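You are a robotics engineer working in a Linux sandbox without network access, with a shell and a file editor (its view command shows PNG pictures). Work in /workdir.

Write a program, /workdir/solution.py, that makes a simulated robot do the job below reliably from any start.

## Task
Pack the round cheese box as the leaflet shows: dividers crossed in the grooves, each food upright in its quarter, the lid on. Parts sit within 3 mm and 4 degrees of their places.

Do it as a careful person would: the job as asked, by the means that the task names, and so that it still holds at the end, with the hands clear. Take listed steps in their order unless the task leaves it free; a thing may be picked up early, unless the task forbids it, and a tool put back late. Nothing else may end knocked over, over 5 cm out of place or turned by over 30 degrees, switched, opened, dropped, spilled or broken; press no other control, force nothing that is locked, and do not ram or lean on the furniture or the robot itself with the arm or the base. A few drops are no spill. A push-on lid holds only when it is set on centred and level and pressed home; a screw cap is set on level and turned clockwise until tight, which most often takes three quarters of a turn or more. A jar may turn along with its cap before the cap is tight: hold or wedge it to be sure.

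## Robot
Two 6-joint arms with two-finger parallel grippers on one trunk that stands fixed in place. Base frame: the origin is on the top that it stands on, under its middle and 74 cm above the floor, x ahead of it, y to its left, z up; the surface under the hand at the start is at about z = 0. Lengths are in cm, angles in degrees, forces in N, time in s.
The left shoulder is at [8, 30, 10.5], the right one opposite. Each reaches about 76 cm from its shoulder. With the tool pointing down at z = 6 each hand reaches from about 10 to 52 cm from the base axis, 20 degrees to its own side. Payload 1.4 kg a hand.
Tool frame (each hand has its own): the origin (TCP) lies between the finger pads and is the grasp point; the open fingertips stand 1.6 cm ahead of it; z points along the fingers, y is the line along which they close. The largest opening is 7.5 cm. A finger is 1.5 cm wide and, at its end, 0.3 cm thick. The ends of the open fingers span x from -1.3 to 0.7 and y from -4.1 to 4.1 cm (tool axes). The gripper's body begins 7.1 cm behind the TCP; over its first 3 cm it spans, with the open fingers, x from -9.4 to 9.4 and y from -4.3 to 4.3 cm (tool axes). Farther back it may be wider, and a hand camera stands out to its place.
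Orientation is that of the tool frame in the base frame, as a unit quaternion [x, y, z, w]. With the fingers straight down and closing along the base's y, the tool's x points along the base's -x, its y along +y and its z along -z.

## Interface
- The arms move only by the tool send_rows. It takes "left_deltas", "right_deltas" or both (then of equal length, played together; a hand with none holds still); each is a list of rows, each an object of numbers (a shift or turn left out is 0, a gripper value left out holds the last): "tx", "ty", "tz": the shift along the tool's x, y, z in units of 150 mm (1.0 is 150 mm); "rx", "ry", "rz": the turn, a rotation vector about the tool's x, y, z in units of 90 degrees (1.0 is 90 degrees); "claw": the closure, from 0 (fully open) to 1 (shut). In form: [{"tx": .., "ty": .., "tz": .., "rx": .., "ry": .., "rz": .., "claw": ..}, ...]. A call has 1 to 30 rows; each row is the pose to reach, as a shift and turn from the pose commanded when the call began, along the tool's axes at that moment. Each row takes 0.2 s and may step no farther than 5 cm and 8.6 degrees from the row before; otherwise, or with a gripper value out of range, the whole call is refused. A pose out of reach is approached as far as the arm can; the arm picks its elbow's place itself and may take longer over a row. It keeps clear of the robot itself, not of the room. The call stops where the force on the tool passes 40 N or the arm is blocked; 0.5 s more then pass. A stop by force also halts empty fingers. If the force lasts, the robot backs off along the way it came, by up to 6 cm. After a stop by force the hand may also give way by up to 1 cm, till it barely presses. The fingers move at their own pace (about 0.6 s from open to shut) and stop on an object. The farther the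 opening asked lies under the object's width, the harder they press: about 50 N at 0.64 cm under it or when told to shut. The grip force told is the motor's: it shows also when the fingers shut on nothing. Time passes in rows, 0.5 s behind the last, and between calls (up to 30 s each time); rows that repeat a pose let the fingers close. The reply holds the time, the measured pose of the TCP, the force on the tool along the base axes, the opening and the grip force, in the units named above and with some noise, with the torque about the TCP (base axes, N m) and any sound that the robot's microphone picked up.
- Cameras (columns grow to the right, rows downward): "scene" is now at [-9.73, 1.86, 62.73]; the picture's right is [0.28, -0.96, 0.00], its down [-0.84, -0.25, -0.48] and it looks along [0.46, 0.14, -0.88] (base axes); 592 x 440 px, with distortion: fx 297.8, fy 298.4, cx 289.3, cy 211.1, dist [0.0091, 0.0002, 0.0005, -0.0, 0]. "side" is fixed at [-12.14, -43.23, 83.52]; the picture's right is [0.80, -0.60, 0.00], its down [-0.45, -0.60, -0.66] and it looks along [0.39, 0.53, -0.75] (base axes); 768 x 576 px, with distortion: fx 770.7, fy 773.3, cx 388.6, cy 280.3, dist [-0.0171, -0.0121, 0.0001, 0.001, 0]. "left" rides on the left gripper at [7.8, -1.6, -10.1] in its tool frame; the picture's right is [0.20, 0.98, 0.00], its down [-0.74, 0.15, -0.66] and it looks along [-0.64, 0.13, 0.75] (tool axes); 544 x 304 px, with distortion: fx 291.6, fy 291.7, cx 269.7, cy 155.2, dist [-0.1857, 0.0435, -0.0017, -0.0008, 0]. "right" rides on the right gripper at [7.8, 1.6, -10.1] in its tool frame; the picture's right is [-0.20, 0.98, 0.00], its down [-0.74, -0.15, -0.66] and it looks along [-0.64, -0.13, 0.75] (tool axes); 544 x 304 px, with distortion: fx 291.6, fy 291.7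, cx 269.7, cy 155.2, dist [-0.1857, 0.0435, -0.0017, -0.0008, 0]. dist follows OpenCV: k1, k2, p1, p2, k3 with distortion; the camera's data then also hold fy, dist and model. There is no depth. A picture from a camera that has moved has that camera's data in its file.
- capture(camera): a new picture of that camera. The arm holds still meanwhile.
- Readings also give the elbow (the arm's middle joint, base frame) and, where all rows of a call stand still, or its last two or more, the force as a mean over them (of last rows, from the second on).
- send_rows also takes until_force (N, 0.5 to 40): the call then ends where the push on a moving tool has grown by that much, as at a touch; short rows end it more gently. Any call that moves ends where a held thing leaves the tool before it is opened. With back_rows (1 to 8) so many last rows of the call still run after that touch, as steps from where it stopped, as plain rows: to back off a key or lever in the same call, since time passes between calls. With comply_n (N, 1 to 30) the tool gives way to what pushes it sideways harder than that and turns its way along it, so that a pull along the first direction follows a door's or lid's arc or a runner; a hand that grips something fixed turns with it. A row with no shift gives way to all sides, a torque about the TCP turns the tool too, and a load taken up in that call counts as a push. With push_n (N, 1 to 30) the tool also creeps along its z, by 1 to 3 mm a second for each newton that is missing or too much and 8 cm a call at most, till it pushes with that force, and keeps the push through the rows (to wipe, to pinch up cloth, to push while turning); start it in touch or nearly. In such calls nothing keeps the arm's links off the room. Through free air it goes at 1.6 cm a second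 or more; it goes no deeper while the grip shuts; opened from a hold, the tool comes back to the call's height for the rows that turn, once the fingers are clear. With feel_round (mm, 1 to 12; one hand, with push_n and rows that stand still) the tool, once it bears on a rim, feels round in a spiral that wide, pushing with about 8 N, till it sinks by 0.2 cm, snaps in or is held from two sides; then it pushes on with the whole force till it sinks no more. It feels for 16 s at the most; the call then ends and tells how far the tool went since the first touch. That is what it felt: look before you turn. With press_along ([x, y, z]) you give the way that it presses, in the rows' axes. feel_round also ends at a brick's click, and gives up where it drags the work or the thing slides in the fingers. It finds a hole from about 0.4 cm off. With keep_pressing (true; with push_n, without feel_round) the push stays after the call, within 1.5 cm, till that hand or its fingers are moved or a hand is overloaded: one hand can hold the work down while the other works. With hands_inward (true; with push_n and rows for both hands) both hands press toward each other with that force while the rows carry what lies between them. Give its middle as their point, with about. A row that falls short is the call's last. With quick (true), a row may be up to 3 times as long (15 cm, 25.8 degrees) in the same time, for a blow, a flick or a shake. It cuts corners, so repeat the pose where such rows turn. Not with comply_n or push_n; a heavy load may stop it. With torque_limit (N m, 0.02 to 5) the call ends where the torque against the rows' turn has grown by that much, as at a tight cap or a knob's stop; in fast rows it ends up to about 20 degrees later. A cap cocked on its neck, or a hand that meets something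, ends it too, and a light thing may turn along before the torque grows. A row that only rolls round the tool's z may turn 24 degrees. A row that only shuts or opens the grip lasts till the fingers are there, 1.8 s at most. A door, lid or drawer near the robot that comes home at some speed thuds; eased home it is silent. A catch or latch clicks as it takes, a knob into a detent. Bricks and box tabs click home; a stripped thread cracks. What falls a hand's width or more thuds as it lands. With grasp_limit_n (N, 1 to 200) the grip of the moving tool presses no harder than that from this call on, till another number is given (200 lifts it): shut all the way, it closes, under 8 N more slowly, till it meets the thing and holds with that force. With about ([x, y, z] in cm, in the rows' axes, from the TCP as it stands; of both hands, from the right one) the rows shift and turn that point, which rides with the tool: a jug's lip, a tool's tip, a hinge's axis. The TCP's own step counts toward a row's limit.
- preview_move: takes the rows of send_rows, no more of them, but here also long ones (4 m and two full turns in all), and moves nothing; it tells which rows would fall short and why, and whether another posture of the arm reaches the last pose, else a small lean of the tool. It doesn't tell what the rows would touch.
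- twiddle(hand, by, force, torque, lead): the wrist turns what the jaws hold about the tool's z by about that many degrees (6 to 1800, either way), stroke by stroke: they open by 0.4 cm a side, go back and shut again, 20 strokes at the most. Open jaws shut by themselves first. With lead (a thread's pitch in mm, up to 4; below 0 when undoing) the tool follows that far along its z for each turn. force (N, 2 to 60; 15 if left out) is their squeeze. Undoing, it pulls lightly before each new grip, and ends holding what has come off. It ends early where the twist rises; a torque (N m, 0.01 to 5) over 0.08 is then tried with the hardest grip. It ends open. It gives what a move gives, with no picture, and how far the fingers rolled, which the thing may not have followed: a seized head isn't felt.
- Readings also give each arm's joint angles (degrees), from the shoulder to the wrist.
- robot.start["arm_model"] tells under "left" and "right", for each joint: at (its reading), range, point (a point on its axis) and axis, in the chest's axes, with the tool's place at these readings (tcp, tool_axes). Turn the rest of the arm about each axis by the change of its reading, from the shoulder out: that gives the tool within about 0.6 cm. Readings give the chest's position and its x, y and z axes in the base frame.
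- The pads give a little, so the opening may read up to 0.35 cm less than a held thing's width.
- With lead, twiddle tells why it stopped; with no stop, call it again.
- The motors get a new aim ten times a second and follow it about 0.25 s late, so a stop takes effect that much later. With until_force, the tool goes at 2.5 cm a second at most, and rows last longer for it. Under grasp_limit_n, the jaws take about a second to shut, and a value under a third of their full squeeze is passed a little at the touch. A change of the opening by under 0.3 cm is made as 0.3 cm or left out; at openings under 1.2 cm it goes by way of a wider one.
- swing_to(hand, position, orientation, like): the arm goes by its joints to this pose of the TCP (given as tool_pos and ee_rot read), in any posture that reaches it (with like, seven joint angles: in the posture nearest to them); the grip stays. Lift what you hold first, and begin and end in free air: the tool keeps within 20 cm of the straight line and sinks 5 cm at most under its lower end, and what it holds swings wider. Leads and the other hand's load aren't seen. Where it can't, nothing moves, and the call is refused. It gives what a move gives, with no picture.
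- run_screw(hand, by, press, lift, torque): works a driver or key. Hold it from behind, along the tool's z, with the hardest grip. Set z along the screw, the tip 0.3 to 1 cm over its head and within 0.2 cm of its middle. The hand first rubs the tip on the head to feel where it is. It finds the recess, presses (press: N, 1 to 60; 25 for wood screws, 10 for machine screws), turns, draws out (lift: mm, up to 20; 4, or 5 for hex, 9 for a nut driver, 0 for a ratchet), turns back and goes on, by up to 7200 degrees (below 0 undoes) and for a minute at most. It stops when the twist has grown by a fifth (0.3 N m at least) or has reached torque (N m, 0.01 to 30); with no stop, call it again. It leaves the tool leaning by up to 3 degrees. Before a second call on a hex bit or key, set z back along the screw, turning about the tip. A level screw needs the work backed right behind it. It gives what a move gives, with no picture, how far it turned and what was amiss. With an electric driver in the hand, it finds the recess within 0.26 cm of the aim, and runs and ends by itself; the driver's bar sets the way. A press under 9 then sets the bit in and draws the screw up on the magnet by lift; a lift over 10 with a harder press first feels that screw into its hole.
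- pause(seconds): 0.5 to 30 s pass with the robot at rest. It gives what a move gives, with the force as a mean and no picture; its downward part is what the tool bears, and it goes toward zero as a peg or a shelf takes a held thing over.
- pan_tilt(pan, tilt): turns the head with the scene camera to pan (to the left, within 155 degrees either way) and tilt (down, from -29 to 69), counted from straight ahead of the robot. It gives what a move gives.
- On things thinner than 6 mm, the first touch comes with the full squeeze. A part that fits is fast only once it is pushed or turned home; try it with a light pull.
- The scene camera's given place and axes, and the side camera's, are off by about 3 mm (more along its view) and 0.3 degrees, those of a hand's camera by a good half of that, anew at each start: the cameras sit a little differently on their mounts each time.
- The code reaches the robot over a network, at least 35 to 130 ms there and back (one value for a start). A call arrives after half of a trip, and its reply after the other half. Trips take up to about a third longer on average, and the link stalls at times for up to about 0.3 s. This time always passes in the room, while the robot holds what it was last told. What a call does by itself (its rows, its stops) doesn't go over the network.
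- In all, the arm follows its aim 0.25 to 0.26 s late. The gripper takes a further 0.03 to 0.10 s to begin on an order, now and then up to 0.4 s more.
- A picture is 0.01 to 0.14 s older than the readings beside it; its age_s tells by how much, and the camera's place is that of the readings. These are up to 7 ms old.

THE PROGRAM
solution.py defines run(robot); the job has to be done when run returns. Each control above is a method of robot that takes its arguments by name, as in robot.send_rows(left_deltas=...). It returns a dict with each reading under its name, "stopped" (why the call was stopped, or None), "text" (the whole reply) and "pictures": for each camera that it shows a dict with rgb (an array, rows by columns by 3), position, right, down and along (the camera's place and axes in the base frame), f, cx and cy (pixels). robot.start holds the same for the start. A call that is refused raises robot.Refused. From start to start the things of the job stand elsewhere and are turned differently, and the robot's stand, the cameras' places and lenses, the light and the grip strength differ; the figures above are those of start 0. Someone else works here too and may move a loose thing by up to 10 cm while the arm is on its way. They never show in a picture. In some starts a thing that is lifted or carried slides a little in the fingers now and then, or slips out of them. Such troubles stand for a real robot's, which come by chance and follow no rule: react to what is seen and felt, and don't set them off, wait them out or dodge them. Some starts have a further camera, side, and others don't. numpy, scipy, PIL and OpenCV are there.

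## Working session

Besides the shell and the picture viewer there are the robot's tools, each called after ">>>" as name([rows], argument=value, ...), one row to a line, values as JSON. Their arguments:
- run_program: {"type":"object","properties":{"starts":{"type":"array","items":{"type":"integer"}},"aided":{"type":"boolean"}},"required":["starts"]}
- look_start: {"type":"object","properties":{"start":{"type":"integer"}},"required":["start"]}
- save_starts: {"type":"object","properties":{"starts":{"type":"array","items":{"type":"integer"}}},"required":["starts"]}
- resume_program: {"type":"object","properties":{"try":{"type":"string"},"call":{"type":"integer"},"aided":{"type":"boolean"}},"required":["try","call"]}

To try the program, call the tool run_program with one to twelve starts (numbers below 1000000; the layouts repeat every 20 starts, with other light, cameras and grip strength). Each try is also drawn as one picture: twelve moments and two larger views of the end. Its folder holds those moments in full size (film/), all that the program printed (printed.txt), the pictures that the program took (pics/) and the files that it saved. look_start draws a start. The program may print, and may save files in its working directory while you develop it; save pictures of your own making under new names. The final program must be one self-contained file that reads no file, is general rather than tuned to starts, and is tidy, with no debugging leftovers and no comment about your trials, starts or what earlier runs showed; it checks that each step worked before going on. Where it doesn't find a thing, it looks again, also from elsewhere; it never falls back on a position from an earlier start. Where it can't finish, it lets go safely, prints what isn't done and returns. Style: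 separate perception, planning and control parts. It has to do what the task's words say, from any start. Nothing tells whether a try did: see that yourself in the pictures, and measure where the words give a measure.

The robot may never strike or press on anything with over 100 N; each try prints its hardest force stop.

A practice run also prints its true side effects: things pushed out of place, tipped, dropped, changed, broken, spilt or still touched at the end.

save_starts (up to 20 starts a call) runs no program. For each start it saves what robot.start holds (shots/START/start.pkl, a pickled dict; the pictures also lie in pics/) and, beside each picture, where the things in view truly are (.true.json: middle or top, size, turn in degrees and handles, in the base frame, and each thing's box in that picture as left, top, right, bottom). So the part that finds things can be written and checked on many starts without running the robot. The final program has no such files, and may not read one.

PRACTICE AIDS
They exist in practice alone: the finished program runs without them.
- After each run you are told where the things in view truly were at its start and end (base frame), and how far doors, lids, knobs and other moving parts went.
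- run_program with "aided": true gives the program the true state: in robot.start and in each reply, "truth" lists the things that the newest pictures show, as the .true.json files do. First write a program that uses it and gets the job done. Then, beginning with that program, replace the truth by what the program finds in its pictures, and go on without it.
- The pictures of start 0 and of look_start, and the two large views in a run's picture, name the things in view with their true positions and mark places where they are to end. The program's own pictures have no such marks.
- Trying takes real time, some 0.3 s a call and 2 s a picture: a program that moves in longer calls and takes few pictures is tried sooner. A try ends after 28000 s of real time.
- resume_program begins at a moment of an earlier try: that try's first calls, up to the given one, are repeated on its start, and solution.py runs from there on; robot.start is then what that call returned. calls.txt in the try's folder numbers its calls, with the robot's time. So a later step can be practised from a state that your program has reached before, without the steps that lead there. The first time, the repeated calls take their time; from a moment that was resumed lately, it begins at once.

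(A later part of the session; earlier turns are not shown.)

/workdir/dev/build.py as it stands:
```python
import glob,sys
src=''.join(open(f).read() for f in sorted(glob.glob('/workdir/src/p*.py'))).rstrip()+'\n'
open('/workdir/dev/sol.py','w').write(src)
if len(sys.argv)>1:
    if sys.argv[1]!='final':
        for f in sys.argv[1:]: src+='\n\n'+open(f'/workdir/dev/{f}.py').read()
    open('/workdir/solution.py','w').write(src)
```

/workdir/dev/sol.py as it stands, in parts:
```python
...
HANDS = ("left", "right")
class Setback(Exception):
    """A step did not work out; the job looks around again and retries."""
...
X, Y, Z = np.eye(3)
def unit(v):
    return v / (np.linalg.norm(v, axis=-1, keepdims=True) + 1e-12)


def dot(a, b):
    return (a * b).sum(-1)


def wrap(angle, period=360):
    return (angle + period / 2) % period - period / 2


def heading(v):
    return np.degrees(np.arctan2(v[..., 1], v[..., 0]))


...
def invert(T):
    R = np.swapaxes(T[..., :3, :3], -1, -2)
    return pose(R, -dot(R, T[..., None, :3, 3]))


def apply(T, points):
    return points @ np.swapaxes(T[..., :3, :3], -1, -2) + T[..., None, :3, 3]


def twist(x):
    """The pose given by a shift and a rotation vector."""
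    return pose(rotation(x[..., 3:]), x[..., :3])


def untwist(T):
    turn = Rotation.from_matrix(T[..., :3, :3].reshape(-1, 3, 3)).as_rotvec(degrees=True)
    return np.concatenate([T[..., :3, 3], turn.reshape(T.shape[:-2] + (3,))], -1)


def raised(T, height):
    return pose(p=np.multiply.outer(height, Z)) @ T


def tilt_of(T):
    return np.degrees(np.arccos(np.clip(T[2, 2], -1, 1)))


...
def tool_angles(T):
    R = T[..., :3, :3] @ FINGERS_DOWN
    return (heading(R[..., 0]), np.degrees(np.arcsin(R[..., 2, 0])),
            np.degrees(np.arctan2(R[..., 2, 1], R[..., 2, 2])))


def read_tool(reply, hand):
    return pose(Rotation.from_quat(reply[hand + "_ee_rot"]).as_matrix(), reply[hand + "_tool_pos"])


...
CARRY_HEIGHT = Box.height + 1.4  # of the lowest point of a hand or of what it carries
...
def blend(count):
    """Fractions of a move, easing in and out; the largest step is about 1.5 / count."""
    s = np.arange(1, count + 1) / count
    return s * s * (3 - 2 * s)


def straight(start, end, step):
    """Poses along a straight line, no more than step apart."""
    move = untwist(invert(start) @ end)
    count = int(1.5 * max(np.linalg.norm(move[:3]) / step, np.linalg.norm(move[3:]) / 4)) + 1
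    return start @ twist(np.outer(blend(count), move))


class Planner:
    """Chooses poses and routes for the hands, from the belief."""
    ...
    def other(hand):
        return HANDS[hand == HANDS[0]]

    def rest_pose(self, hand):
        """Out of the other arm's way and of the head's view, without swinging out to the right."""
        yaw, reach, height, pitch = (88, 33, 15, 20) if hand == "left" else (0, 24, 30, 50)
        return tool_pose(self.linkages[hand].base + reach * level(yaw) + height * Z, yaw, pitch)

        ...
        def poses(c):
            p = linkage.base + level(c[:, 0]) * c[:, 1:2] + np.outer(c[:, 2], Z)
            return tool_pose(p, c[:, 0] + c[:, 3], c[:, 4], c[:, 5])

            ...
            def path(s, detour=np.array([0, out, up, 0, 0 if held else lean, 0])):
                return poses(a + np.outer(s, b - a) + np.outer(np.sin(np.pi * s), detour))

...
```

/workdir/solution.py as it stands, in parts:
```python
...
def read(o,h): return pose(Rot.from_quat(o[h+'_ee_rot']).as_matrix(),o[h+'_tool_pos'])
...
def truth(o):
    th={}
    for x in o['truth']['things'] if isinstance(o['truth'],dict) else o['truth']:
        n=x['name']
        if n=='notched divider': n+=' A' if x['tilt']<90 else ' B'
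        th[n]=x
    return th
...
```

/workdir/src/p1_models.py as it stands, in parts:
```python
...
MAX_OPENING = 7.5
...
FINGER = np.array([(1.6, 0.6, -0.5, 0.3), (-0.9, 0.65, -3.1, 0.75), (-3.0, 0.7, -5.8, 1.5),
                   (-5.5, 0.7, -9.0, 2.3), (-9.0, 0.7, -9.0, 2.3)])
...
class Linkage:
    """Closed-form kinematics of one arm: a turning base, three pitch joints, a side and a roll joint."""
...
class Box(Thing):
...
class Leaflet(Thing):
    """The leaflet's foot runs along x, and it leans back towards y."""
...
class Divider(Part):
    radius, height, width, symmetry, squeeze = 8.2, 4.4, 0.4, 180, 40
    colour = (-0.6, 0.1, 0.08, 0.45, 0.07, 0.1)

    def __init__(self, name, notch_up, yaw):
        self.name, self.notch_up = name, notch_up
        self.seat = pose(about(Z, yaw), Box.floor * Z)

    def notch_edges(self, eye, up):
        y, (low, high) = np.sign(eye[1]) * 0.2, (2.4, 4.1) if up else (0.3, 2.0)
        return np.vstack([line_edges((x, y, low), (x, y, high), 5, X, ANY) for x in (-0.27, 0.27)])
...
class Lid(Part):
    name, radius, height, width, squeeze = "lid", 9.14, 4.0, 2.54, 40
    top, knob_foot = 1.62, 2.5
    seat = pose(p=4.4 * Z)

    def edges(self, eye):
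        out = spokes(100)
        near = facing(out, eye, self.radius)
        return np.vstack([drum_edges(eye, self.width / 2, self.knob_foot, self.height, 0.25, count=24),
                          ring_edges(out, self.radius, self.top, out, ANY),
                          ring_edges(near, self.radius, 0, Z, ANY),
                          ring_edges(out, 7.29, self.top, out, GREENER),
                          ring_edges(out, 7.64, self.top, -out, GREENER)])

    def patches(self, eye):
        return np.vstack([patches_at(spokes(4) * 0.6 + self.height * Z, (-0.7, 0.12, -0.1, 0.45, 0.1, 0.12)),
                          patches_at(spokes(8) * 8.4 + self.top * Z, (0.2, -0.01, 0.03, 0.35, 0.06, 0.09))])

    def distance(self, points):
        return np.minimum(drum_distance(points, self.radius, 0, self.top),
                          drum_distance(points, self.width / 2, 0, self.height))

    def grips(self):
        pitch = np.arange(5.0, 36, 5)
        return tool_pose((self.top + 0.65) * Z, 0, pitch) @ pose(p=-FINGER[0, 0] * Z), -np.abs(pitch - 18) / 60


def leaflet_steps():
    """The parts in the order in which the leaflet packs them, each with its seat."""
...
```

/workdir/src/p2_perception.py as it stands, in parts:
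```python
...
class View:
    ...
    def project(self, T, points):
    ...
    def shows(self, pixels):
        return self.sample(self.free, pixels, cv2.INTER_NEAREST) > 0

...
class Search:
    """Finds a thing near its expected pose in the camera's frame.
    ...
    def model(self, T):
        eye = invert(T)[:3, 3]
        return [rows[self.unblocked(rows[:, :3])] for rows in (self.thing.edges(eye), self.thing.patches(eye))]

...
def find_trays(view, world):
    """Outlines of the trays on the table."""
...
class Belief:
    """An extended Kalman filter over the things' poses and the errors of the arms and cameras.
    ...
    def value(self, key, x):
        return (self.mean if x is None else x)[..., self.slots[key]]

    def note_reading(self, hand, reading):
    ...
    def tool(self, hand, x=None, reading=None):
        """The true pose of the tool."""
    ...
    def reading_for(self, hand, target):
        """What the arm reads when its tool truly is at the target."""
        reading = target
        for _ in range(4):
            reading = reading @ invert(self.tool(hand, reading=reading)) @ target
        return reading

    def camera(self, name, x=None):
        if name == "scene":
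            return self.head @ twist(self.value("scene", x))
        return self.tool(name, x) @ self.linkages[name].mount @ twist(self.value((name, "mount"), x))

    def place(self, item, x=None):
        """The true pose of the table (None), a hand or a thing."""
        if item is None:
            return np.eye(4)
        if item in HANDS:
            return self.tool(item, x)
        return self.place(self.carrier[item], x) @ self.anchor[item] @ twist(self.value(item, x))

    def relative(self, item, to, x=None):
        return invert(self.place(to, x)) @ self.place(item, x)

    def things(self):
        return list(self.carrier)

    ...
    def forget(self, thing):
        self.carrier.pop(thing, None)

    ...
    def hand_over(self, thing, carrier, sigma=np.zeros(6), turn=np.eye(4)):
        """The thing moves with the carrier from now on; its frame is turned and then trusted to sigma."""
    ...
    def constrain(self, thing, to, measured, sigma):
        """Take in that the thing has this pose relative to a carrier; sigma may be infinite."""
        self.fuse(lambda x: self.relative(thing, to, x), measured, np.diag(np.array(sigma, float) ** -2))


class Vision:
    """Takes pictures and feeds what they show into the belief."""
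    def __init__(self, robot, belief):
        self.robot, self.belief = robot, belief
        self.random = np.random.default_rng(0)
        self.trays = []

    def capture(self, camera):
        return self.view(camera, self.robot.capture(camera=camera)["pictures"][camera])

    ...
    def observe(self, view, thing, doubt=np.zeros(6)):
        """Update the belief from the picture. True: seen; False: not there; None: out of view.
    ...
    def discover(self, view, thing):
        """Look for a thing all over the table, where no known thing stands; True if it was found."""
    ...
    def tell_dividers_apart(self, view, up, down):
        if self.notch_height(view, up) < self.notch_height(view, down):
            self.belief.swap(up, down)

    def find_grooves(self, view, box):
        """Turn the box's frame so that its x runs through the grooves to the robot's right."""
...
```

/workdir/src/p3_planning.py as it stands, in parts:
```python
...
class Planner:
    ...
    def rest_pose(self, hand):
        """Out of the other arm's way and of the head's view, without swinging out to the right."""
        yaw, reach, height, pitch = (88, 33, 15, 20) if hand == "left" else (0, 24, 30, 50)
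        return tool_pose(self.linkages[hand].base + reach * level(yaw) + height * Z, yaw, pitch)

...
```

```bash
cd /workdir/src
cat > p4_control.py <<'E'
# ======================================================================================
# Control
# ======================================================================================

class Arm:
    """Moves one hand to true poses, by way of the belief's calibration."""

    def __init__(self, robot, belief, planner, hand):
        self.robot, self.belief, self.planner, self.hand = robot, belief, planner, hand
        self.aim = belief.reading[hand]  # the pose last commanded
        self.reply = robot.start

    @property
    def pose(self):
        return self.belief.tool(self.hand)

    @property
    def load(self):
        return next((part for part, carrier in self.belief.carrier.items() if carrier == self.hand), None)

    @property
    def opening(self):
        return self.reply[self.hand + "_grip_width"]

    def send(self, aims, claw=None, **options):
        """Command up to 30 poses. True if the call ran to its end, False if it stopped at a touch."""
        rows = []
        for move in untwist(invert(self.aim) @ aims) / (15, 15, 15, 90, 90, 90):
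            rows.append(dict(zip(("tx", "ty", "tz", "rx", "ry", "rz"), move.tolist())))
            if claw is not None:
                rows[-1]["claw"] = float(claw)
        try:
            self.reply = self.robot.send_rows(**{self.hand + "_deltas": rows}, **options)
        except self.robot.Refused as refusal:
            raise Setback(f"a move of the {self.hand} hand was refused: {refusal}") from None
        for hand in HANDS:
            self.belief.note_reading(hand, read_tool(self.reply, hand))
        self.belief.opening[self.hand] = self.opening
        reading, stopped = self.belief.reading[self.hand], self.reply["stopped"]
        if stopped and "as much as was asked" in stopped:
            along = unit(aims[-1, :3, 3] - self.aim[:3, 3])
            self.aim = pose(p=along * (dot(reading[:3, 3] - self.aim[:3, 3], along) + 0.3)) @ self.aim
            return False
        if stopped or "out of reach" in self.reply["text"]:
            self.aim = reading
            raise Setback(f"the {self.hand} hand was stopped: {stopped or 'out of reach'}")
        self.aim = aims[-1]
        return True

    def follow(self, aims, **options):
        aims = np.concatenate([aims, aims[-1:]])
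        return all(self.send(part, **options) for part in np.array_split(aims, (len(aims) + 29) // 30))

    def travel(self, target):
        """Go a long way through free air."""
        route = self.planner.route(self.hand, target, 2.4 if self.load else 3.6)
        first = invert(self.pose) @ self.aim
        last = invert(target) @ self.belief.reading_for(self.hand, target)
        self.follow(route @ first @ twist(np.outer(blend(len(route)), untwist(invert(first) @ last))))

    def aim_for(self, target):
        """The command for a target nearby, allowing for how far the arm now trails its command."""
        trail = untwist(invert(self.belief.reading[self.hand]) @ self.aim)
        return self.belief.reading_for(self.hand, target) @ twist(np.clip(trail, -0.8, 0.8))

    def slide(self, target, step=1.5, **options):
        """Go in a straight line; False if a touch ended the move."""
        return self.follow(straight(self.aim, self.aim_for(target), step), **options)

    def settle(self, target, tolerance=0.05):
        """Work the arm against its friction until it is at the target."""
        for _ in range(6):
            error = untwist(invert(self.pose) @ target)
            if np.linalg.norm(error[:3]) < tolerance and np.linalg.norm(error[3:]) < 0.4:
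                break
            self.slide(target)

    def rise(self, z):
        """Go straight up to this height of the tool."""
        if self.pose[2, 3] < z - 0.3:
            self.slide(raised(self.pose, z - self.pose[2, 3]))

    def open(self, width):
        self.send(np.array([self.aim] * 3), claw=max(0.0, 1 - width / MAX_OPENING))

    def close(self, force):
        self.send(np.array([self.aim] * 7), claw=1.0, grasp_limit_n=force)
        for _ in range(3):
            before = self.opening
            self.send(np.array([self.aim] * 2))
            if abs(self.opening - before) < 0.04:
                break

    def holds(self, part):
        return part.width - 0.35 < self.opening < part.width + 0.3 and self.opening > 0.1


E
cat > p5_job.py <<'E'
# ======================================================================================
# The job
# ======================================================================================

NUDGED = np.array([0.5, 0.5, 0, 0, 0, 2])       # how far a standing thing may have been pushed
SLIPPED = np.array([0.4, 0, 0.4, 0, 5, 0])      # how far a held thing may have slid in the fingers
SET_DOWN = np.array([0.12, 0.12, 0.12, 1, 1, 0.7])
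FREE = np.inf


class Job:
    def __init__(self, robot):
        self.robot = robot
        self.belief = Belief(robot.start, {hand: Linkage(robot.start, hand) for hand in HANDS})
        self.vision, self.planner = Vision(robot, self.belief), Planner(self.belief)
        self.arms = {hand: Arm(robot, self.belief, self.planner, hand) for hand in HANDS}
        self.box, self.leaflet, self.parts = Box(), Leaflet(), leaflet_steps()
        self.calibrated = set()
        self.overview = None

    # ---- looking

    def look(self, camera, *subjects):
        """Take a picture and update all that it shows; tells for each subject whether it was seen."""
        belief, view = self.belief, self.vision.capture(camera)
        for thing in belief.things():
            if thing not in subjects and thing is not self.leaflet and belief.carrier[thing] not in HANDS:
                self.vision.observe(view, thing)
        return [self.vision.observe(view, thing, SLIPPED if belief.carrier[thing] in HANDS else NUDGED)
                for thing in subjects]

    def expect(self, camera, *subjects):
        for thing, seen in zip(subjects, self.look(camera, *subjects)):
            if not seen:
                raise Setback(f"the {thing.name} is not where it was expected")

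    def middle(self, thing):
        return self.belief.place(thing)[:3, 3] + Z * thing.height / 2

    def go_and_face(self, hand, target, distance, yaw=None, pitch=25):
        viewpoint = self.planner.viewpoint(hand, target, distance, yaw, pitch)
        if viewpoint is not None:
            self.arms[hand].travel(viewpoint)
        return viewpoint is not None

    def rest(self, hand):
        arm, target = self.arms[hand], self.planner.rest_pose(hand)
        if np.linalg.norm(arm.pose[:3, 3] - target[:3, 3]) > 4:
            arm.rise(CARRY_HEIGHT + 2)
            arm.travel(target)

    def survey(self):
        """Find every thing from the head, with both arms out of the way."""
        belief, vision = self.belief, self.vision
        for hand in HANDS:
            self.rest(hand)
        view = self.overview = vision.capture("scene")
        vision.trays = find_trays(view, invert(belief.camera("scene")))
        lost = [thing for thing in (self.box, self.leaflet, *self.parts)
                if thing not in belief.carrier or vision.observe(view, thing) is False]
        for thing in lost:
            belief.forget(thing)
        for thing in lost:
            if not vision.discover(view, thing):
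                raise Setback(f"the {thing.name} is not to be seen")
        if set(self.parts[:2]) <= set(lost):
            vision.tell_dividers_apart(view, *self.parts[:2])

    def calibrate(self, hand):
        """Let the hand look at the box from a few sides, which tells the errors of its readings."""
        if hand in self.calibrated:
            return
        self.rest(self.planner.other(hand))
        self.arms[hand].open(MAX_OPENING)
        bearing = heading(self.middle(self.box) - self.belief.linkages[hand].base)
        for turn, pitch, distance in ((0, 22, 27), (40, 15, 23), (-40, 25, 24)):
            if self.go_and_face(hand, self.middle(self.box), distance, bearing + turn, pitch):
                self.expect(hand, self.box)
                if not self.box.grooves_known:
                    self.vision.find_grooves(self.vision.last, self.box)
        if not self.box.grooves_known:
            raise Setback("the grooves of the box are not to be seen")
        self.calibrated.add(hand)

    # ---- moving a part

    def pick(self, part, grasp):
        belief, arm, hand = self.belief, self.arms[grasp.hand], grasp.hand
        packed = belief.carrier[part] is self.box
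        belief.hand_over(part, belief.carrier[part], turn=grasp.pick_turn)

        def target(height=0.0):
            T = belief.place(part)
            return raised(T @ grasp.grip, height)

        tip = apply(grasp.grip, FINGER[:1, :1] * Z)[0, 2]
        yaw, pitch, _ = tool_angles(target())
        arm.open(MAX_OPENING)
        self.go_and_face(hand, self.middle(part), 20, yaw, pitch)
        self.expect(hand, part)
        arm.open(part.width + (part.release + 0.2 if packed else part.approach))
        arm.travel(target(CARRY_HEIGHT - belief.place(part)[2, 3] - tip))
        above = part.height - tip + 0.7
        arm.slide(target(above))
        self.expect(hand, part)
        arm.settle(target(above), 0.08)
        arm.slide(target(), 0.8)
        arm.settle(target(), 0.1)
        arm.close(part.squeeze)
        if not arm.holds(part):
            raise Setback(f"the fingers did not get hold of the {part.name}")
        belief.hand_over(part, hand, [0.06, 0.3, 0.04, 1.5, 0.4, 1.5])
        held = untwist(grasp.grip @ belief.relative(part, hand)) * (1, 0, 1, 0, 1, 0)
        belief.constrain(part, hand, invert(grasp.grip) @ twist(held), [FREE, 0.02, FREE, 0.25, FREE, 0.25])
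        arm.rise(arm.pose[2, 3] + CARRY_HEIGHT - belief.place(part)[2, 3])
        if not arm.holds(part):
            raise Setback(f"the {part.name} slipped out")
        self.look(hand, part)

    def tool_over(self, part, goal, height=0.0):
        """The tool pose that brings the held part to this height over the goal."""
        return raised(goal @ self.belief.relative(self.belief.carrier[part], part), height)

    def let_go(self, part, carrier):
        arm = self.arms[self.belief.carrier[part]]
        self.belief.hand_over(part, carrier, SET_DOWN)
        arm.open(part.width + part.release)
        arm.rise(CARRY_HEIGHT + 2)

    def watcher(self, part, grasp):
        """Bring the free hand's camera to where it sees the part go into the box from the side."""
        hand, goal = self.planner.other(grasp.hand), self.goal(part, grasp)
        busy = [self.arms[grasp.hand].pose, self.tool_over(part, goal)]
        target = goal[:3, 3] * (1, 1, 0) + 6 * Z
        yaw = heading(target - self.belief.linkages[hand].base)
        if part.symmetry:
            yaw += np.clip(wrap(heading(goal[:, 1]) - yaw, 180), -25, 25)
        viewpoint = self.planner.viewpoint(hand, target, 27, yaw, 32, busy)
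        if viewpoint is None:
            return "scene"
        self.arms[hand].open(MAX_OPENING)
        self.arms[hand].travel(viewpoint)
        return hand

    def goal(self, part, grasp):
        return self.belief.place(self.box) @ part.seat @ grasp.place_turn

    def place_food(self, part, grasp):
        arm = self.arms[grasp.hand]
        arm.travel(self.tool_over(part, self.goal(part, grasp), CARRY_HEIGHT - Box.floor))
        for height in (CARRY_HEIGHT - Box.floor, 4.9, 1.0):
            arm.settle(self.tool_over(part, self.goal(part, grasp), height), 0.15)
            if height != 4.9:
                self.look(grasp.hand, self.box, part)
            arm.settle(self.tool_over(part, self.goal(part, grasp), height))
        arm.slide(self.tool_over(part, self.goal(part, grasp), 0.15), 0.5)
        arm.settle(self.tool_over(part, self.goal(part, grasp), 0.15))
        arm.slide(self.tool_over(part, self.goal(part, grasp), -0.05), 0.5)
        self.let_go(part, self.box)
        yaw, pitch, _ = tool_angles(arm.pose)
        arm.open(MAX_OPENING)
        self.go_and_face(grasp.hand, self.middle(part), 19, yaw, 15)
        self.expect(grasp.hand, self.box, part)

    def place_fitting(self, part, grasp):
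        """Set a divider into its grooves, or the lid on the box, while the other hand watches."""
        arm, seat = self.arms[grasp.hand], part.seat[2, 3]
        arm.travel(self.tool_over(part, self.goal(part, grasp), CARRY_HEIGHT - seat))
        watcher = self.watcher(part, grasp)
        for height in (CARRY_HEIGHT - seat, part.entry + 0.5 - seat):
            arm.settle(self.tool_over(part, self.goal(part, grasp), height), 0.15)
            self.look(grasp.hand, self.box, part)
            self.expect(watcher, self.box, part)
            arm.settle(self.tool_over(part, self.goal(part, grasp), height))
        arm.slide(self.tool_over(part, self.goal(part, grasp), -part.overtravel), 0.5, until_force=part.push)
        self.look(watcher, self.box, part)
        self.let_go(part, self.box)
        self.expect(watcher, self.box, part)

    def misfit(self, part):
        """How far the part is from its seat, in cm and in degrees."""
        T = invert(part.seat) @ self.belief.relative(part, self.box)
        turn = abs(wrap(heading(T[:, 0]), part.symmetry)) if part.symmetry else 0
        return np.linalg.norm(T[:3, 3]), np.hypot(tilt_of(T), turn)

    def pack(self, part):
        grasp = self.planner.grasp(part, self.belief.place(self.box) @ part.seat)
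        if grasp is None:
            raise Setback(f"the {part.name} is out of reach")
        self.rest(self.planner.other(grasp.hand))
        self.pick(part, grasp)
        (self.place_food if isinstance(part, Food) else self.place_fitting)(part, grasp)

    def run(self):
        self.survey()
        for hand in HANDS:
            self.calibrate(hand)
        for part in self.parts:
            self.pack(part)
        for hand in HANDS:
            self.rest(hand)


def run(robot):
    Job(robot).run()
E
python - <<'E'
p='/workdir/src/p1_models.py';s=open(p).read()
def rep(a,b):
    global s
    assert s.count(a)==1,(a,s.count(a));s=s.replace(a,b)
rep('''    colour = (-0.6, 0.1''','''    entry, overtravel, push = Box.rib_top, 0.4, 8
    colour = (-0.6, 0.1''')
rep('''    top, knob_foot = 1.62, 2.5
''','''    entry, overtravel, push = Box.height, 2.5, 15
    top, knob_foot = 1.62, 2.5
''')
open(p,'w').write(s)
p='/workdir/src/p2_perception.py';s=open(p).read()
rep('''        return self.view(camera, self.robot.capture(camera=camera)["pictures"][camera])''','''        self.last = self.view(camera, self.robot.capture(camera=camera)["pictures"][camera])
        return self.last''')
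rep('''        self.trays = []
''','''        self.trays, self.last = [], None
''')
open(p,'w').write(s)
E
cat > ../dev/harness.py <<'E'
# ---------------- dev harness (not part of the final program)
import pickle, time, traceback, functools
TN={'box':'round cheese box','divider with its notch up':'notched divider A','divider with its notch down':'notched divider B','cheddar':'waxed cheddar truckle','crackers':'cracker stack','goat cheese':'herb goat cheese','jar':'fig chutney jar','lid':'round box lid','leaflet':'picnic cheese box leaflet'}
def _sn(t): return {'divider with its notch up':'A','divider with its notch down':'B','goat cheese':'goat'}.get(t.name,t.name)
def _v(a,d=2): return '['+' '.join('%.*f'%(d,x) for x in a)+']'
def _T(T):
    return _v(T[:3,3])+'y%.1f p%.1f r%.1f'%tool_angles(T)
class _Dev:
    f=None;log=[];job=None;npic=0;im=None;truth={};depth=0;t=0;ncall=0
def _L(*a):
    print(' '*_Dev.depth+' '.join(map(str,a)),file=_Dev.f,flush=True)
class _Robot:
    def __init__(s,r):
        s.r=r;s.start=r.start;s.Refused=r.Refused;_Dev.log.append(('start',{},r.start));s.note(r.start)
    def note(s,o):
        _Dev.t=o.get('time',_Dev.t)
        if o.get('truth'):
            for x in o['truth']['things'] if isinstance(o['truth'],dict) else o['truth']:
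                n=x['name']
                if n=='notched divider': n+=' A' if x['tilt']<90 else ' B'
                _Dev.truth[n]=x
    def __getattr__(s,n):
        f=getattr(s.r,n)
        def g(**k):
            _Dev.ncall+=1
            try: o=f(**k)
            except s.Refused as e:
                _L('REFUSED',n,e);raise
            _Dev.log.append((n,k,o));s.note(o)
            if n=='send_rows':
                h='left' if 'left_deltas' in k else 'right';rows=k[h+'_deltas']
                extra=[l for l in o['text'].split('\n') if any(w in l for w in ('sound','heard','reach','short','thud','click'))]
                _L('#%d t%.0f'%(_Dev.ncall,o['time']),h[0],len(rows),'rows',{a:b for a,b in k.items() if 'deltas' not in a} or '',rows[0].get('claw',''),'rd',_T(read_tool(o,h)),'F',_v(o[h+'_wrist_force'],0),'w',o[h+'_grip_width'],o[h+'_finger_force'],o['stopped'] or '',extra or '')
            return o
        return g
def _flush():
    if _Dev.im is not None: cv2.imwrite('v%03d.jpg'%_Dev.npic,_Dev.im,[1,92]);_Dev.im=None
def _wrap(cls,name,after=None):
    f=getattr(cls,name)
    @functools.wraps(f)
    def g(s,*a,**k):
        _L('>',name,*[_sn(x) if isinstance(x,Thing) else x if isinstance(x,(str,float,int)) else _T(x) if getattr(x,'shape',0)==(4,4) else '%s %s'%(x.hand,_T(x.grip)) if isinstance(x,Grasp) else '' for x in a])
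        _Dev.depth+=1
        try: r=f(s,*a,**k)
        except Setback as e:
            if not hasattr(e,'told'): e.told=1;_L('SETBACK',e);print('t%.0f setback: %s'%(_Dev.t,e))
            raise
        finally: _Dev.depth-=1
        if after: after(s,r,*a)
        return r
    setattr(cls,name,g)
_view=Vision.view
def _view2(s,c,p):
    _flush();_Dev.npic+=1;v=_view(s,c,p);im=p['rgb'][...,::-1].copy();im[v.free==0]=im[v.free==0]//4*3
    _Dev.im=cv2.resize(im,None,fx=1.5,fy=1.5,interpolation=cv2.INTER_CUBIC);_L('PIC',_Dev.npic,c,'#%d'%_Dev.ncall);return v
Vision.view=_view2
_run=Search.run
def _run2(s,r):
    _Dev.fit=(s,_run(s,r));return _Dev.fit[1]
Search.run=_run2
def _true(t):
    x=_Dev.truth.get(TN[t.name])
    return x and (np.array(x['centre']),x['yaw'],x['tilt'])
def _rel(t):
    j=_Dev.job;B=j.belief
    if j.box not in B.carrier or t is j.leaflet: return ''
    T=B.relative(t,j.box) if t is not j.box else B.place(t);c=apply(T,Z[None]*t.height/2)[0];s='est %s tilt%.1f'%(_v(c),tilt_of(T))+(' yaw%.1f'%heading(T[:,0]) if t.symmetry or t is j.box else '')
    a,b=_true(t),_true(j.box)
    if a and b:
        if t is j.box: s+=' TRUE %s yaw%s'%(_v(a[0],1),a[1])
        else: s+=' err %s tilt%s'%(_v(c-(a[0]-b[0]*(1,1,0))@B.place(j.box)[:3,:3]),a[2])
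    return s
_obs=Vision.observe
def _obs2(s,view,thing,doubt=np.zeros(6)):
    r=_obs(s,view,thing,doubt);se,f=_Dev.fit
    if f is not None:
        e=se.model(f.pose)[0];q=view.project(f.pose,e[:,:3]);q=q[view.shows(q)]
        for a in q: cv2.circle(_Dev.im,tuple(np.round((a+.5)*1.5-.5).astype(int)),0 if r else 1,(0,255,0) if r else (0,0,255),-1)
        off=untwist(invert(se.expected)@f.pose)
        if doubt.any() or not r: _L('  obs',_sn(thing),'ok' if r else 'FAIL','n%d q%.2f c%.2f'%(f.edges_seen,f.edges_found,f.colour),'off',_v(off[:3]),_v(off[3:],1),_rel(thing))
    elif doubt.any(): _L('  obs',_sn(thing),'out of view')
    return r
Vision.observe=_obs2
for _n in ('travel','slide','open','close'): _wrap(Arm,_n)
_wrap(Arm,'settle',lambda s,r,T,*a:_L('  settled',_v(s.pose[:3,3]-T[:3,3]),_v(untwist(invert(T)@s.pose)[3:],1)))
for _n in [n for n in vars(Job) if callable(getattr(Job,n)) and n not in ('__init__','look','expect','middle','tool_over','goal','misfit','run','is_packed','is_bare','over_seat','rest','go_and_face')]:
    _wrap(Job,_n,(lambda s,r,p,*a:(_L('PACKED',_sn(p),_v(s.misfit(p)),_rel(p)),_Dev.sum.append('%s %.2f/%.1f'%(_sn(p),*s.misfit(p))))) if _n=='pack' else None)
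def run(robot):
    _Dev.f=open('dev.txt','w');_Dev.log=[];_Dev.sum=[];_Dev.npic=_Dev.ncall=_Dev.depth=0;_Dev.truth={};t0=time.process_time()
    try:
        _Dev.job=Job(_Robot(robot));_Dev.job.run()
    except Exception:
        _L(traceback.format_exc());print(traceback.format_exc()[-300:])
    finally:
        _flush();B=_Dev.job.belief
        for k in B.slots:
            if isinstance(k,tuple): _L(k,_v(B.value(k,None)))
        print(' '.join(_Dev.sum),'t%.0f cpu%.0f pics%d calls%d'%(_Dev.t,time.process_time()-t0,_Dev.npic,_Dev.ncall))
        pickle.dump(_Dev.log,open('log.pkl','wb'))
E
cd ../dev; python build.py harness; python -c "import sys;sys.path.insert(0,'/workdir');import solution"
```

```text
(no output)
```

>>> run_program(starts=[12], aided=true)

```text
start 12: the program ran to its end; ended at 10 s after 3 calls; force stops 0; side effects: none; picture: runs/006_start12/film.png
truly, at the start (base frame, cm): round cheese box middle [23.2, 29.5, 2.8], turned -85.0 degrees; notched divider middle [31.0, 2.9, 2.6], turned -88.0 degrees; notched divider middle [35.5, 3.1, 2.6], turned -88.0 degrees; waxed cheddar truckle middle [15.0, -2.7, 2.3], turned -88.0 degrees; cracker stack middle [14.6, 7.3, 2.5], turned -88.0 degrees; herb goat cheese middle [23.7, -2.4, 2.2], turned -88.0 degrees; fig chutney jar middle [23.3, 7.6, 2.6], turned -88.0 degrees; round box lid middle [23.1, 56.5, 2.4], turned -84.0 degrees; picnic cheese box leaflet middle [49.1, 30.0, 13.3], turned -90.0 degrees; picnic tray middle [24.3, 2.7, 1.0], turned -88.0 degrees; lid tray middle [23.1, 56.5, 0.6], turned -84.0 degrees
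truly, at the end (base frame, cm): round cheese box middle [23.2, 29.5, 2.8], turned -85.0 degrees; notched divider middle [31.0, 2.9, 2.6], turned -88.0 degrees; notched divider middle [35.5, 3.1, 2.6], turned -88.0 degrees; waxed cheddar truckle middle [15.0, -2.7, 2.3], turned -88.0 degrees; cracker stack middle [14.6, 7.3, 2.5], turned -88.0 degrees; herb goat cheese middle [23.7, -2.4, 2.2], turned -88.0 degrees; fig chutney jar middle [23.3, 7.6, 2.6], turned -88.0 degrees; round box lid middle [23.1, 56.5, 2.4], turned -84.0 degrees; lid tray middle [23.1, 56.5, 0.6], turned -84.0 degrees; green napkin middle [12.9, 99.6, 2.0], its own corners [[3.5, 95.9, 0.1], [8.8, 106.7, 0.1], [10.7, 103.2, 2.9], [22.3, 89.1, 0.1]], 25% lying open; picnic tray middle [24.3, 2.7, 1.0], turned -88.0 degrees
t10 setback: the lid is not to be seen
 "solution.py", line 1488, in run
    self.survey()
    ~~~~~~~~~~~^^
  File "solution.py", line 1544, in g
    try: r=f(s,*a,**k)
           ~^^^^^^^^^^
  File "solution.py", line 1358, in survey
    raise Setback(f"the {thing.name} is not to be seen")
<run_path>.Setback: the lid is not to be seen

 t10 cpu6 pics1 calls3
```

```bash
cd /workdir; cat runs/006_start12/dev.txt | cut -c1-200 | head -30; wc -l src/*
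```

```text
> survey
 > travel [7.15 62.97 15.00]y88.0 p20.0 r0.0
  #1 t6 l 27 rows   rd [7.29 63.46 15.75]y87.7 p21.3 r0.0 F [0 2 0] w 7.49 0.1  
 > travel [30.00 -30.01 30.00]y0.0 p50.0 r0.0
  #2 t10 r 14 rows   rd [30.17 -29.97 30.58]y-0.1 p51.0 r0.2 F [-0 -1 -1] w 7.49 0.0  
 PIC 1 scene #3
 SETBACK the lid is not to be seen
Traceback (most recent call last):
  File "solution.py", line 1591, in run
    _Dev.job=Job(_Robot(robot));_Dev.job.run()
                                ~~~~~~~~~~~~^^
  File "solution.py", line 1488, in run
    self.survey()
    ~~~~~~~~~~~^^
  File "solution.py", line 1544, in g
    try: r=f(s,*a,**k)
           ~^^^^^^^^^^
  File "solution.py", line 1358, in survey
    raise Setback(f"the {thing.name} is not to be seen")
<run_path>.Setback: the lid is not to be seen

('left', 'offset') [0.00 0.00 0.00 0.00 0.00 0.00]
('left', 'flex') [0.00 0.10 0.20 0.60 1.00 0.50]
('left', 'play') [0.00 0.00 0.00 0.00 0.00 0.00]
('left', 'shift') [0.00 0.00 0.00]
('left', 'mount') [0.00 0.00 0.00 0.00 0.00 0.00]
('right', 'offset') [0.00 0.00 0.00 0.00 0.00 0.00]
('right', 'flex') [0.00 0.10 0.20 0.60 1.00 0.50]
('right', 'play') [0.00 0.00 0.00 0.00 0.00 0.00]
('right', 'shift') [0.00 0.00 0.00]
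  126 src/p0_geometry.py
  403 src/p1_models.py
  495 src/p2_perception.py
  172 src/p3_planning.py
   97 src/p4_control.py
  205 src/p5_job.py
 1498 total
```

View /workdir/runs/006_start12/v001.jpg

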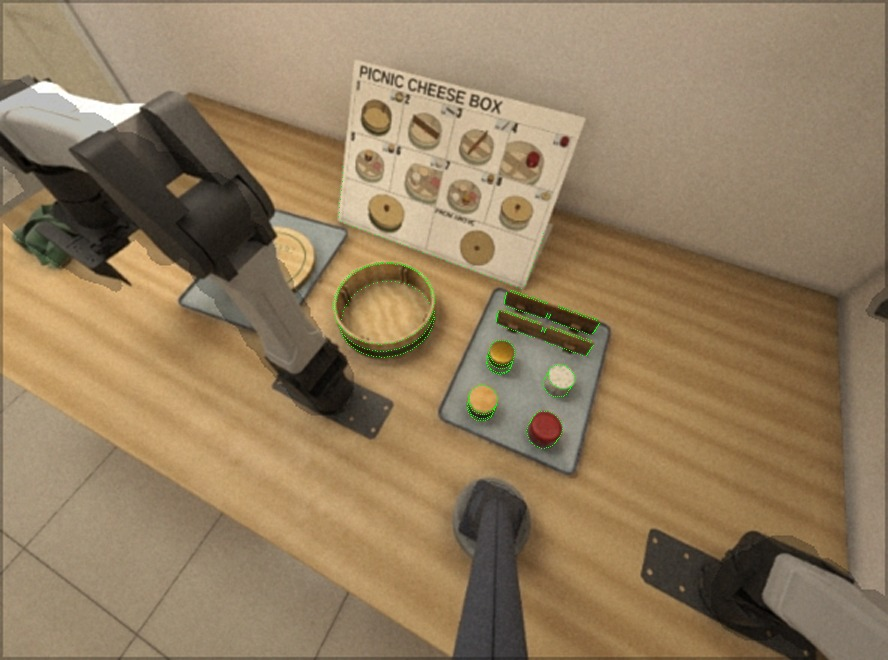

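```bash
cd /workdir/dev; sed -i 's/(88, 33, 15, 20) if hand/(108, 40, 15, 20) if hand/' ../src/p3_planning.py; python build.py harness
```

```text
(no output)
```

>>> run_program(starts=[12], aided=true)

```text
start 12: the program ran to its end; ended at 29 s after 8 calls; force stops 0; side effects: none; picture: runs/007_start12/film.png
truly, at the start (base frame, cm): round cheese box middle [23.2, 29.5, 2.8], turned -85.0 degrees; notched divider middle [31.0, 2.9, 2.6], turned -88.0 degrees; notched divider middle [35.5, 3.1, 2.6], turned -88.0 degrees; waxed cheddar truckle middle [15.0, -2.7, 2.3], turned -88.0 degrees; cracker stack middle [14.6, 7.3, 2.5], turned -88.0 degrees; herb goat cheese middle [23.7, -2.4, 2.2], turned -88.0 degrees; fig chutney jar middle [23.3, 7.6, 2.6], turned -88.0 degrees; round box lid middle [23.1, 56.5, 2.4], turned -84.0 degrees; picnic cheese box leaflet middle [49.1, 30.0, 13.3], turned -90.0 degrees; picnic tray middle [24.3, 2.7, 1.0], turned -88.0 degrees; lid tray middle [23.1, 56.5, 0.6], turned -84.0 degrees
truly, at the end (base frame, cm): round cheese box middle [23.2, 29.5, 2.8], turned -85.0 degrees; notched divider middle [31.0, 2.9, 2.6], turned -88.0 degrees; notched divider middle [35.5, 3.1, 2.6], turned -88.0 degrees; waxed cheddar truckle middle [15.0, -2.7, 2.3], turned -88.0 degrees; cracker stack middle [14.6, 7.3, 2.5], turned -88.0 degrees; herb goat cheese middle [23.7, -2.4, 2.2], turned -88.0 degrees; fig chutney jar middle [23.3, 7.6, 2.6], turned -88.0 degrees; round box lid middle [23.1, 56.5, 2.4], turned -84.0 degrees; picnic tray middle [24.3, 2.7, 1.0], turned -88.0 degrees; lid tray middle [23.1, 56.5, 0.6], turned -84.0 degrees; picnic cheese box leaflet middle [50.3, 30.7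, 13.3], turned -88.0 degrees
t29 setback: the box is not where it was expected
          ~^^^^^^^^^^
  File "solution.py", line 1371, in calibrate
    self.expect(hand, self.box)
    ~~~~~~~~~~~^^^^^^^^^^^^^^^^
  File "solution.py", line 1328, in expect
    raise Setback(f"the {thing.name} is not where it was expected")
<run_path>.Setback: the box is not where it was expected

 t29 cpu7 pics2 calls8
```

```bash
cd /workdir; grep -v "^(" runs/007_start12/dev.txt | cut -c1-200 | head -30
```

```text
> survey
 > travel [-6.36 68.03 15.00]y108.0 p20.0 r0.0
  #1 t5 l 19 rows   rd [30.20 57.96 14.28]y56.2 p10.3 r0.1 F [3 5 0] w 7.49 0.1  
  #2 t9 l 19 rows   rd [-6.47 68.45 15.68]y107.7 p21.3 r0.3 F [0 2 0] w 7.49 0.0  
 > travel [30.00 -30.01 30.00]y0.0 p50.0 r0.0
  #3 t12 r 14 rows   rd [30.19 -30.08 30.53]y0.0 p50.9 r0.0 F [1 -1 1] w 7.49 0.1  
 PIC 1 scene #4
> calibrate left
 > open 7.5
  #5 t20 l 3 rows  0.0 rd [-6.49 68.45 15.70]y107.7 p21.3 r0.3 F [0 1 -1] w 7.49 0.1  
 > travel [16.23 28.87 12.22]y-2.6 p22.0 r0.0
  #6 t24 l 19 rows   rd [22.37 48.92 14.28]y50.6 p22.4 r-0.3 F [2 3 2] w 7.49 0.1  
  #7 t29 l 19 rows   rd [16.66 28.76 12.75]y-2.5 p22.8 r-0.2 F [2 1 1] w 7.49 0.0  
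 PIC 2 left #8
   obs B FAIL n69 q0.42 c0.28 off [-0.11 -0.02 0.15] [0.6 0.2 -0.2] est [28.49 -6.29 2.60] tilt0.0 yaw-35.6 err [0.09 0.19 0.00] tilt180
   obs crackers FAIL n35 q0.24 c0.33 off [-0.05 0.02 -0.08] [0.4 0.0 -0.1] est [12.28 -20.21 2.42] tilt0.0 err [0.02 0.20 -0.07] tilt0
   obs jar FAIL n104 q0.23 c0.30 off [0.08 0.15 0.03] [-0.5 -0.0 -0.2] est [17.33 -13.20 2.53] tilt0.0 err [-0.02 0.16 -0.06] tilt0
   obs lid FAIL n188 q0.32 c0.24 off [-1.38 -0.97 -0.17] [-0.4 0.1 1.6] est [-21.25 16.52 2.41] tilt0.0 err [0.13 0.03 0.00] tilt0
   obs box FAIL n208 q0.63 c0.73 off [-1.47 -2.44 -0.96] [-2.0 -0.7 1.1] est [23.62 29.19 2.80] tilt0.0 yaw-52.1 TRUE [23.2 29.5 2.8] yaw-85.0
 SETBACK the box is not where it was expected
Traceback (most recent call last):
  File "solution.py", line 1591, in run
    _Dev.job=Job(_Robot(robot));_Dev.job.run()
                                ~~~~~~~~~~~~^^
  File "solution.py", line 1490, in run
    self.calibrate(hand)
    ~~~~~~~~~~~~~~^^^^^^
  File "solution.py", line 1544, in g
    try: r=f(s,*a,**k)
           ~^^^^^^^^^^
```

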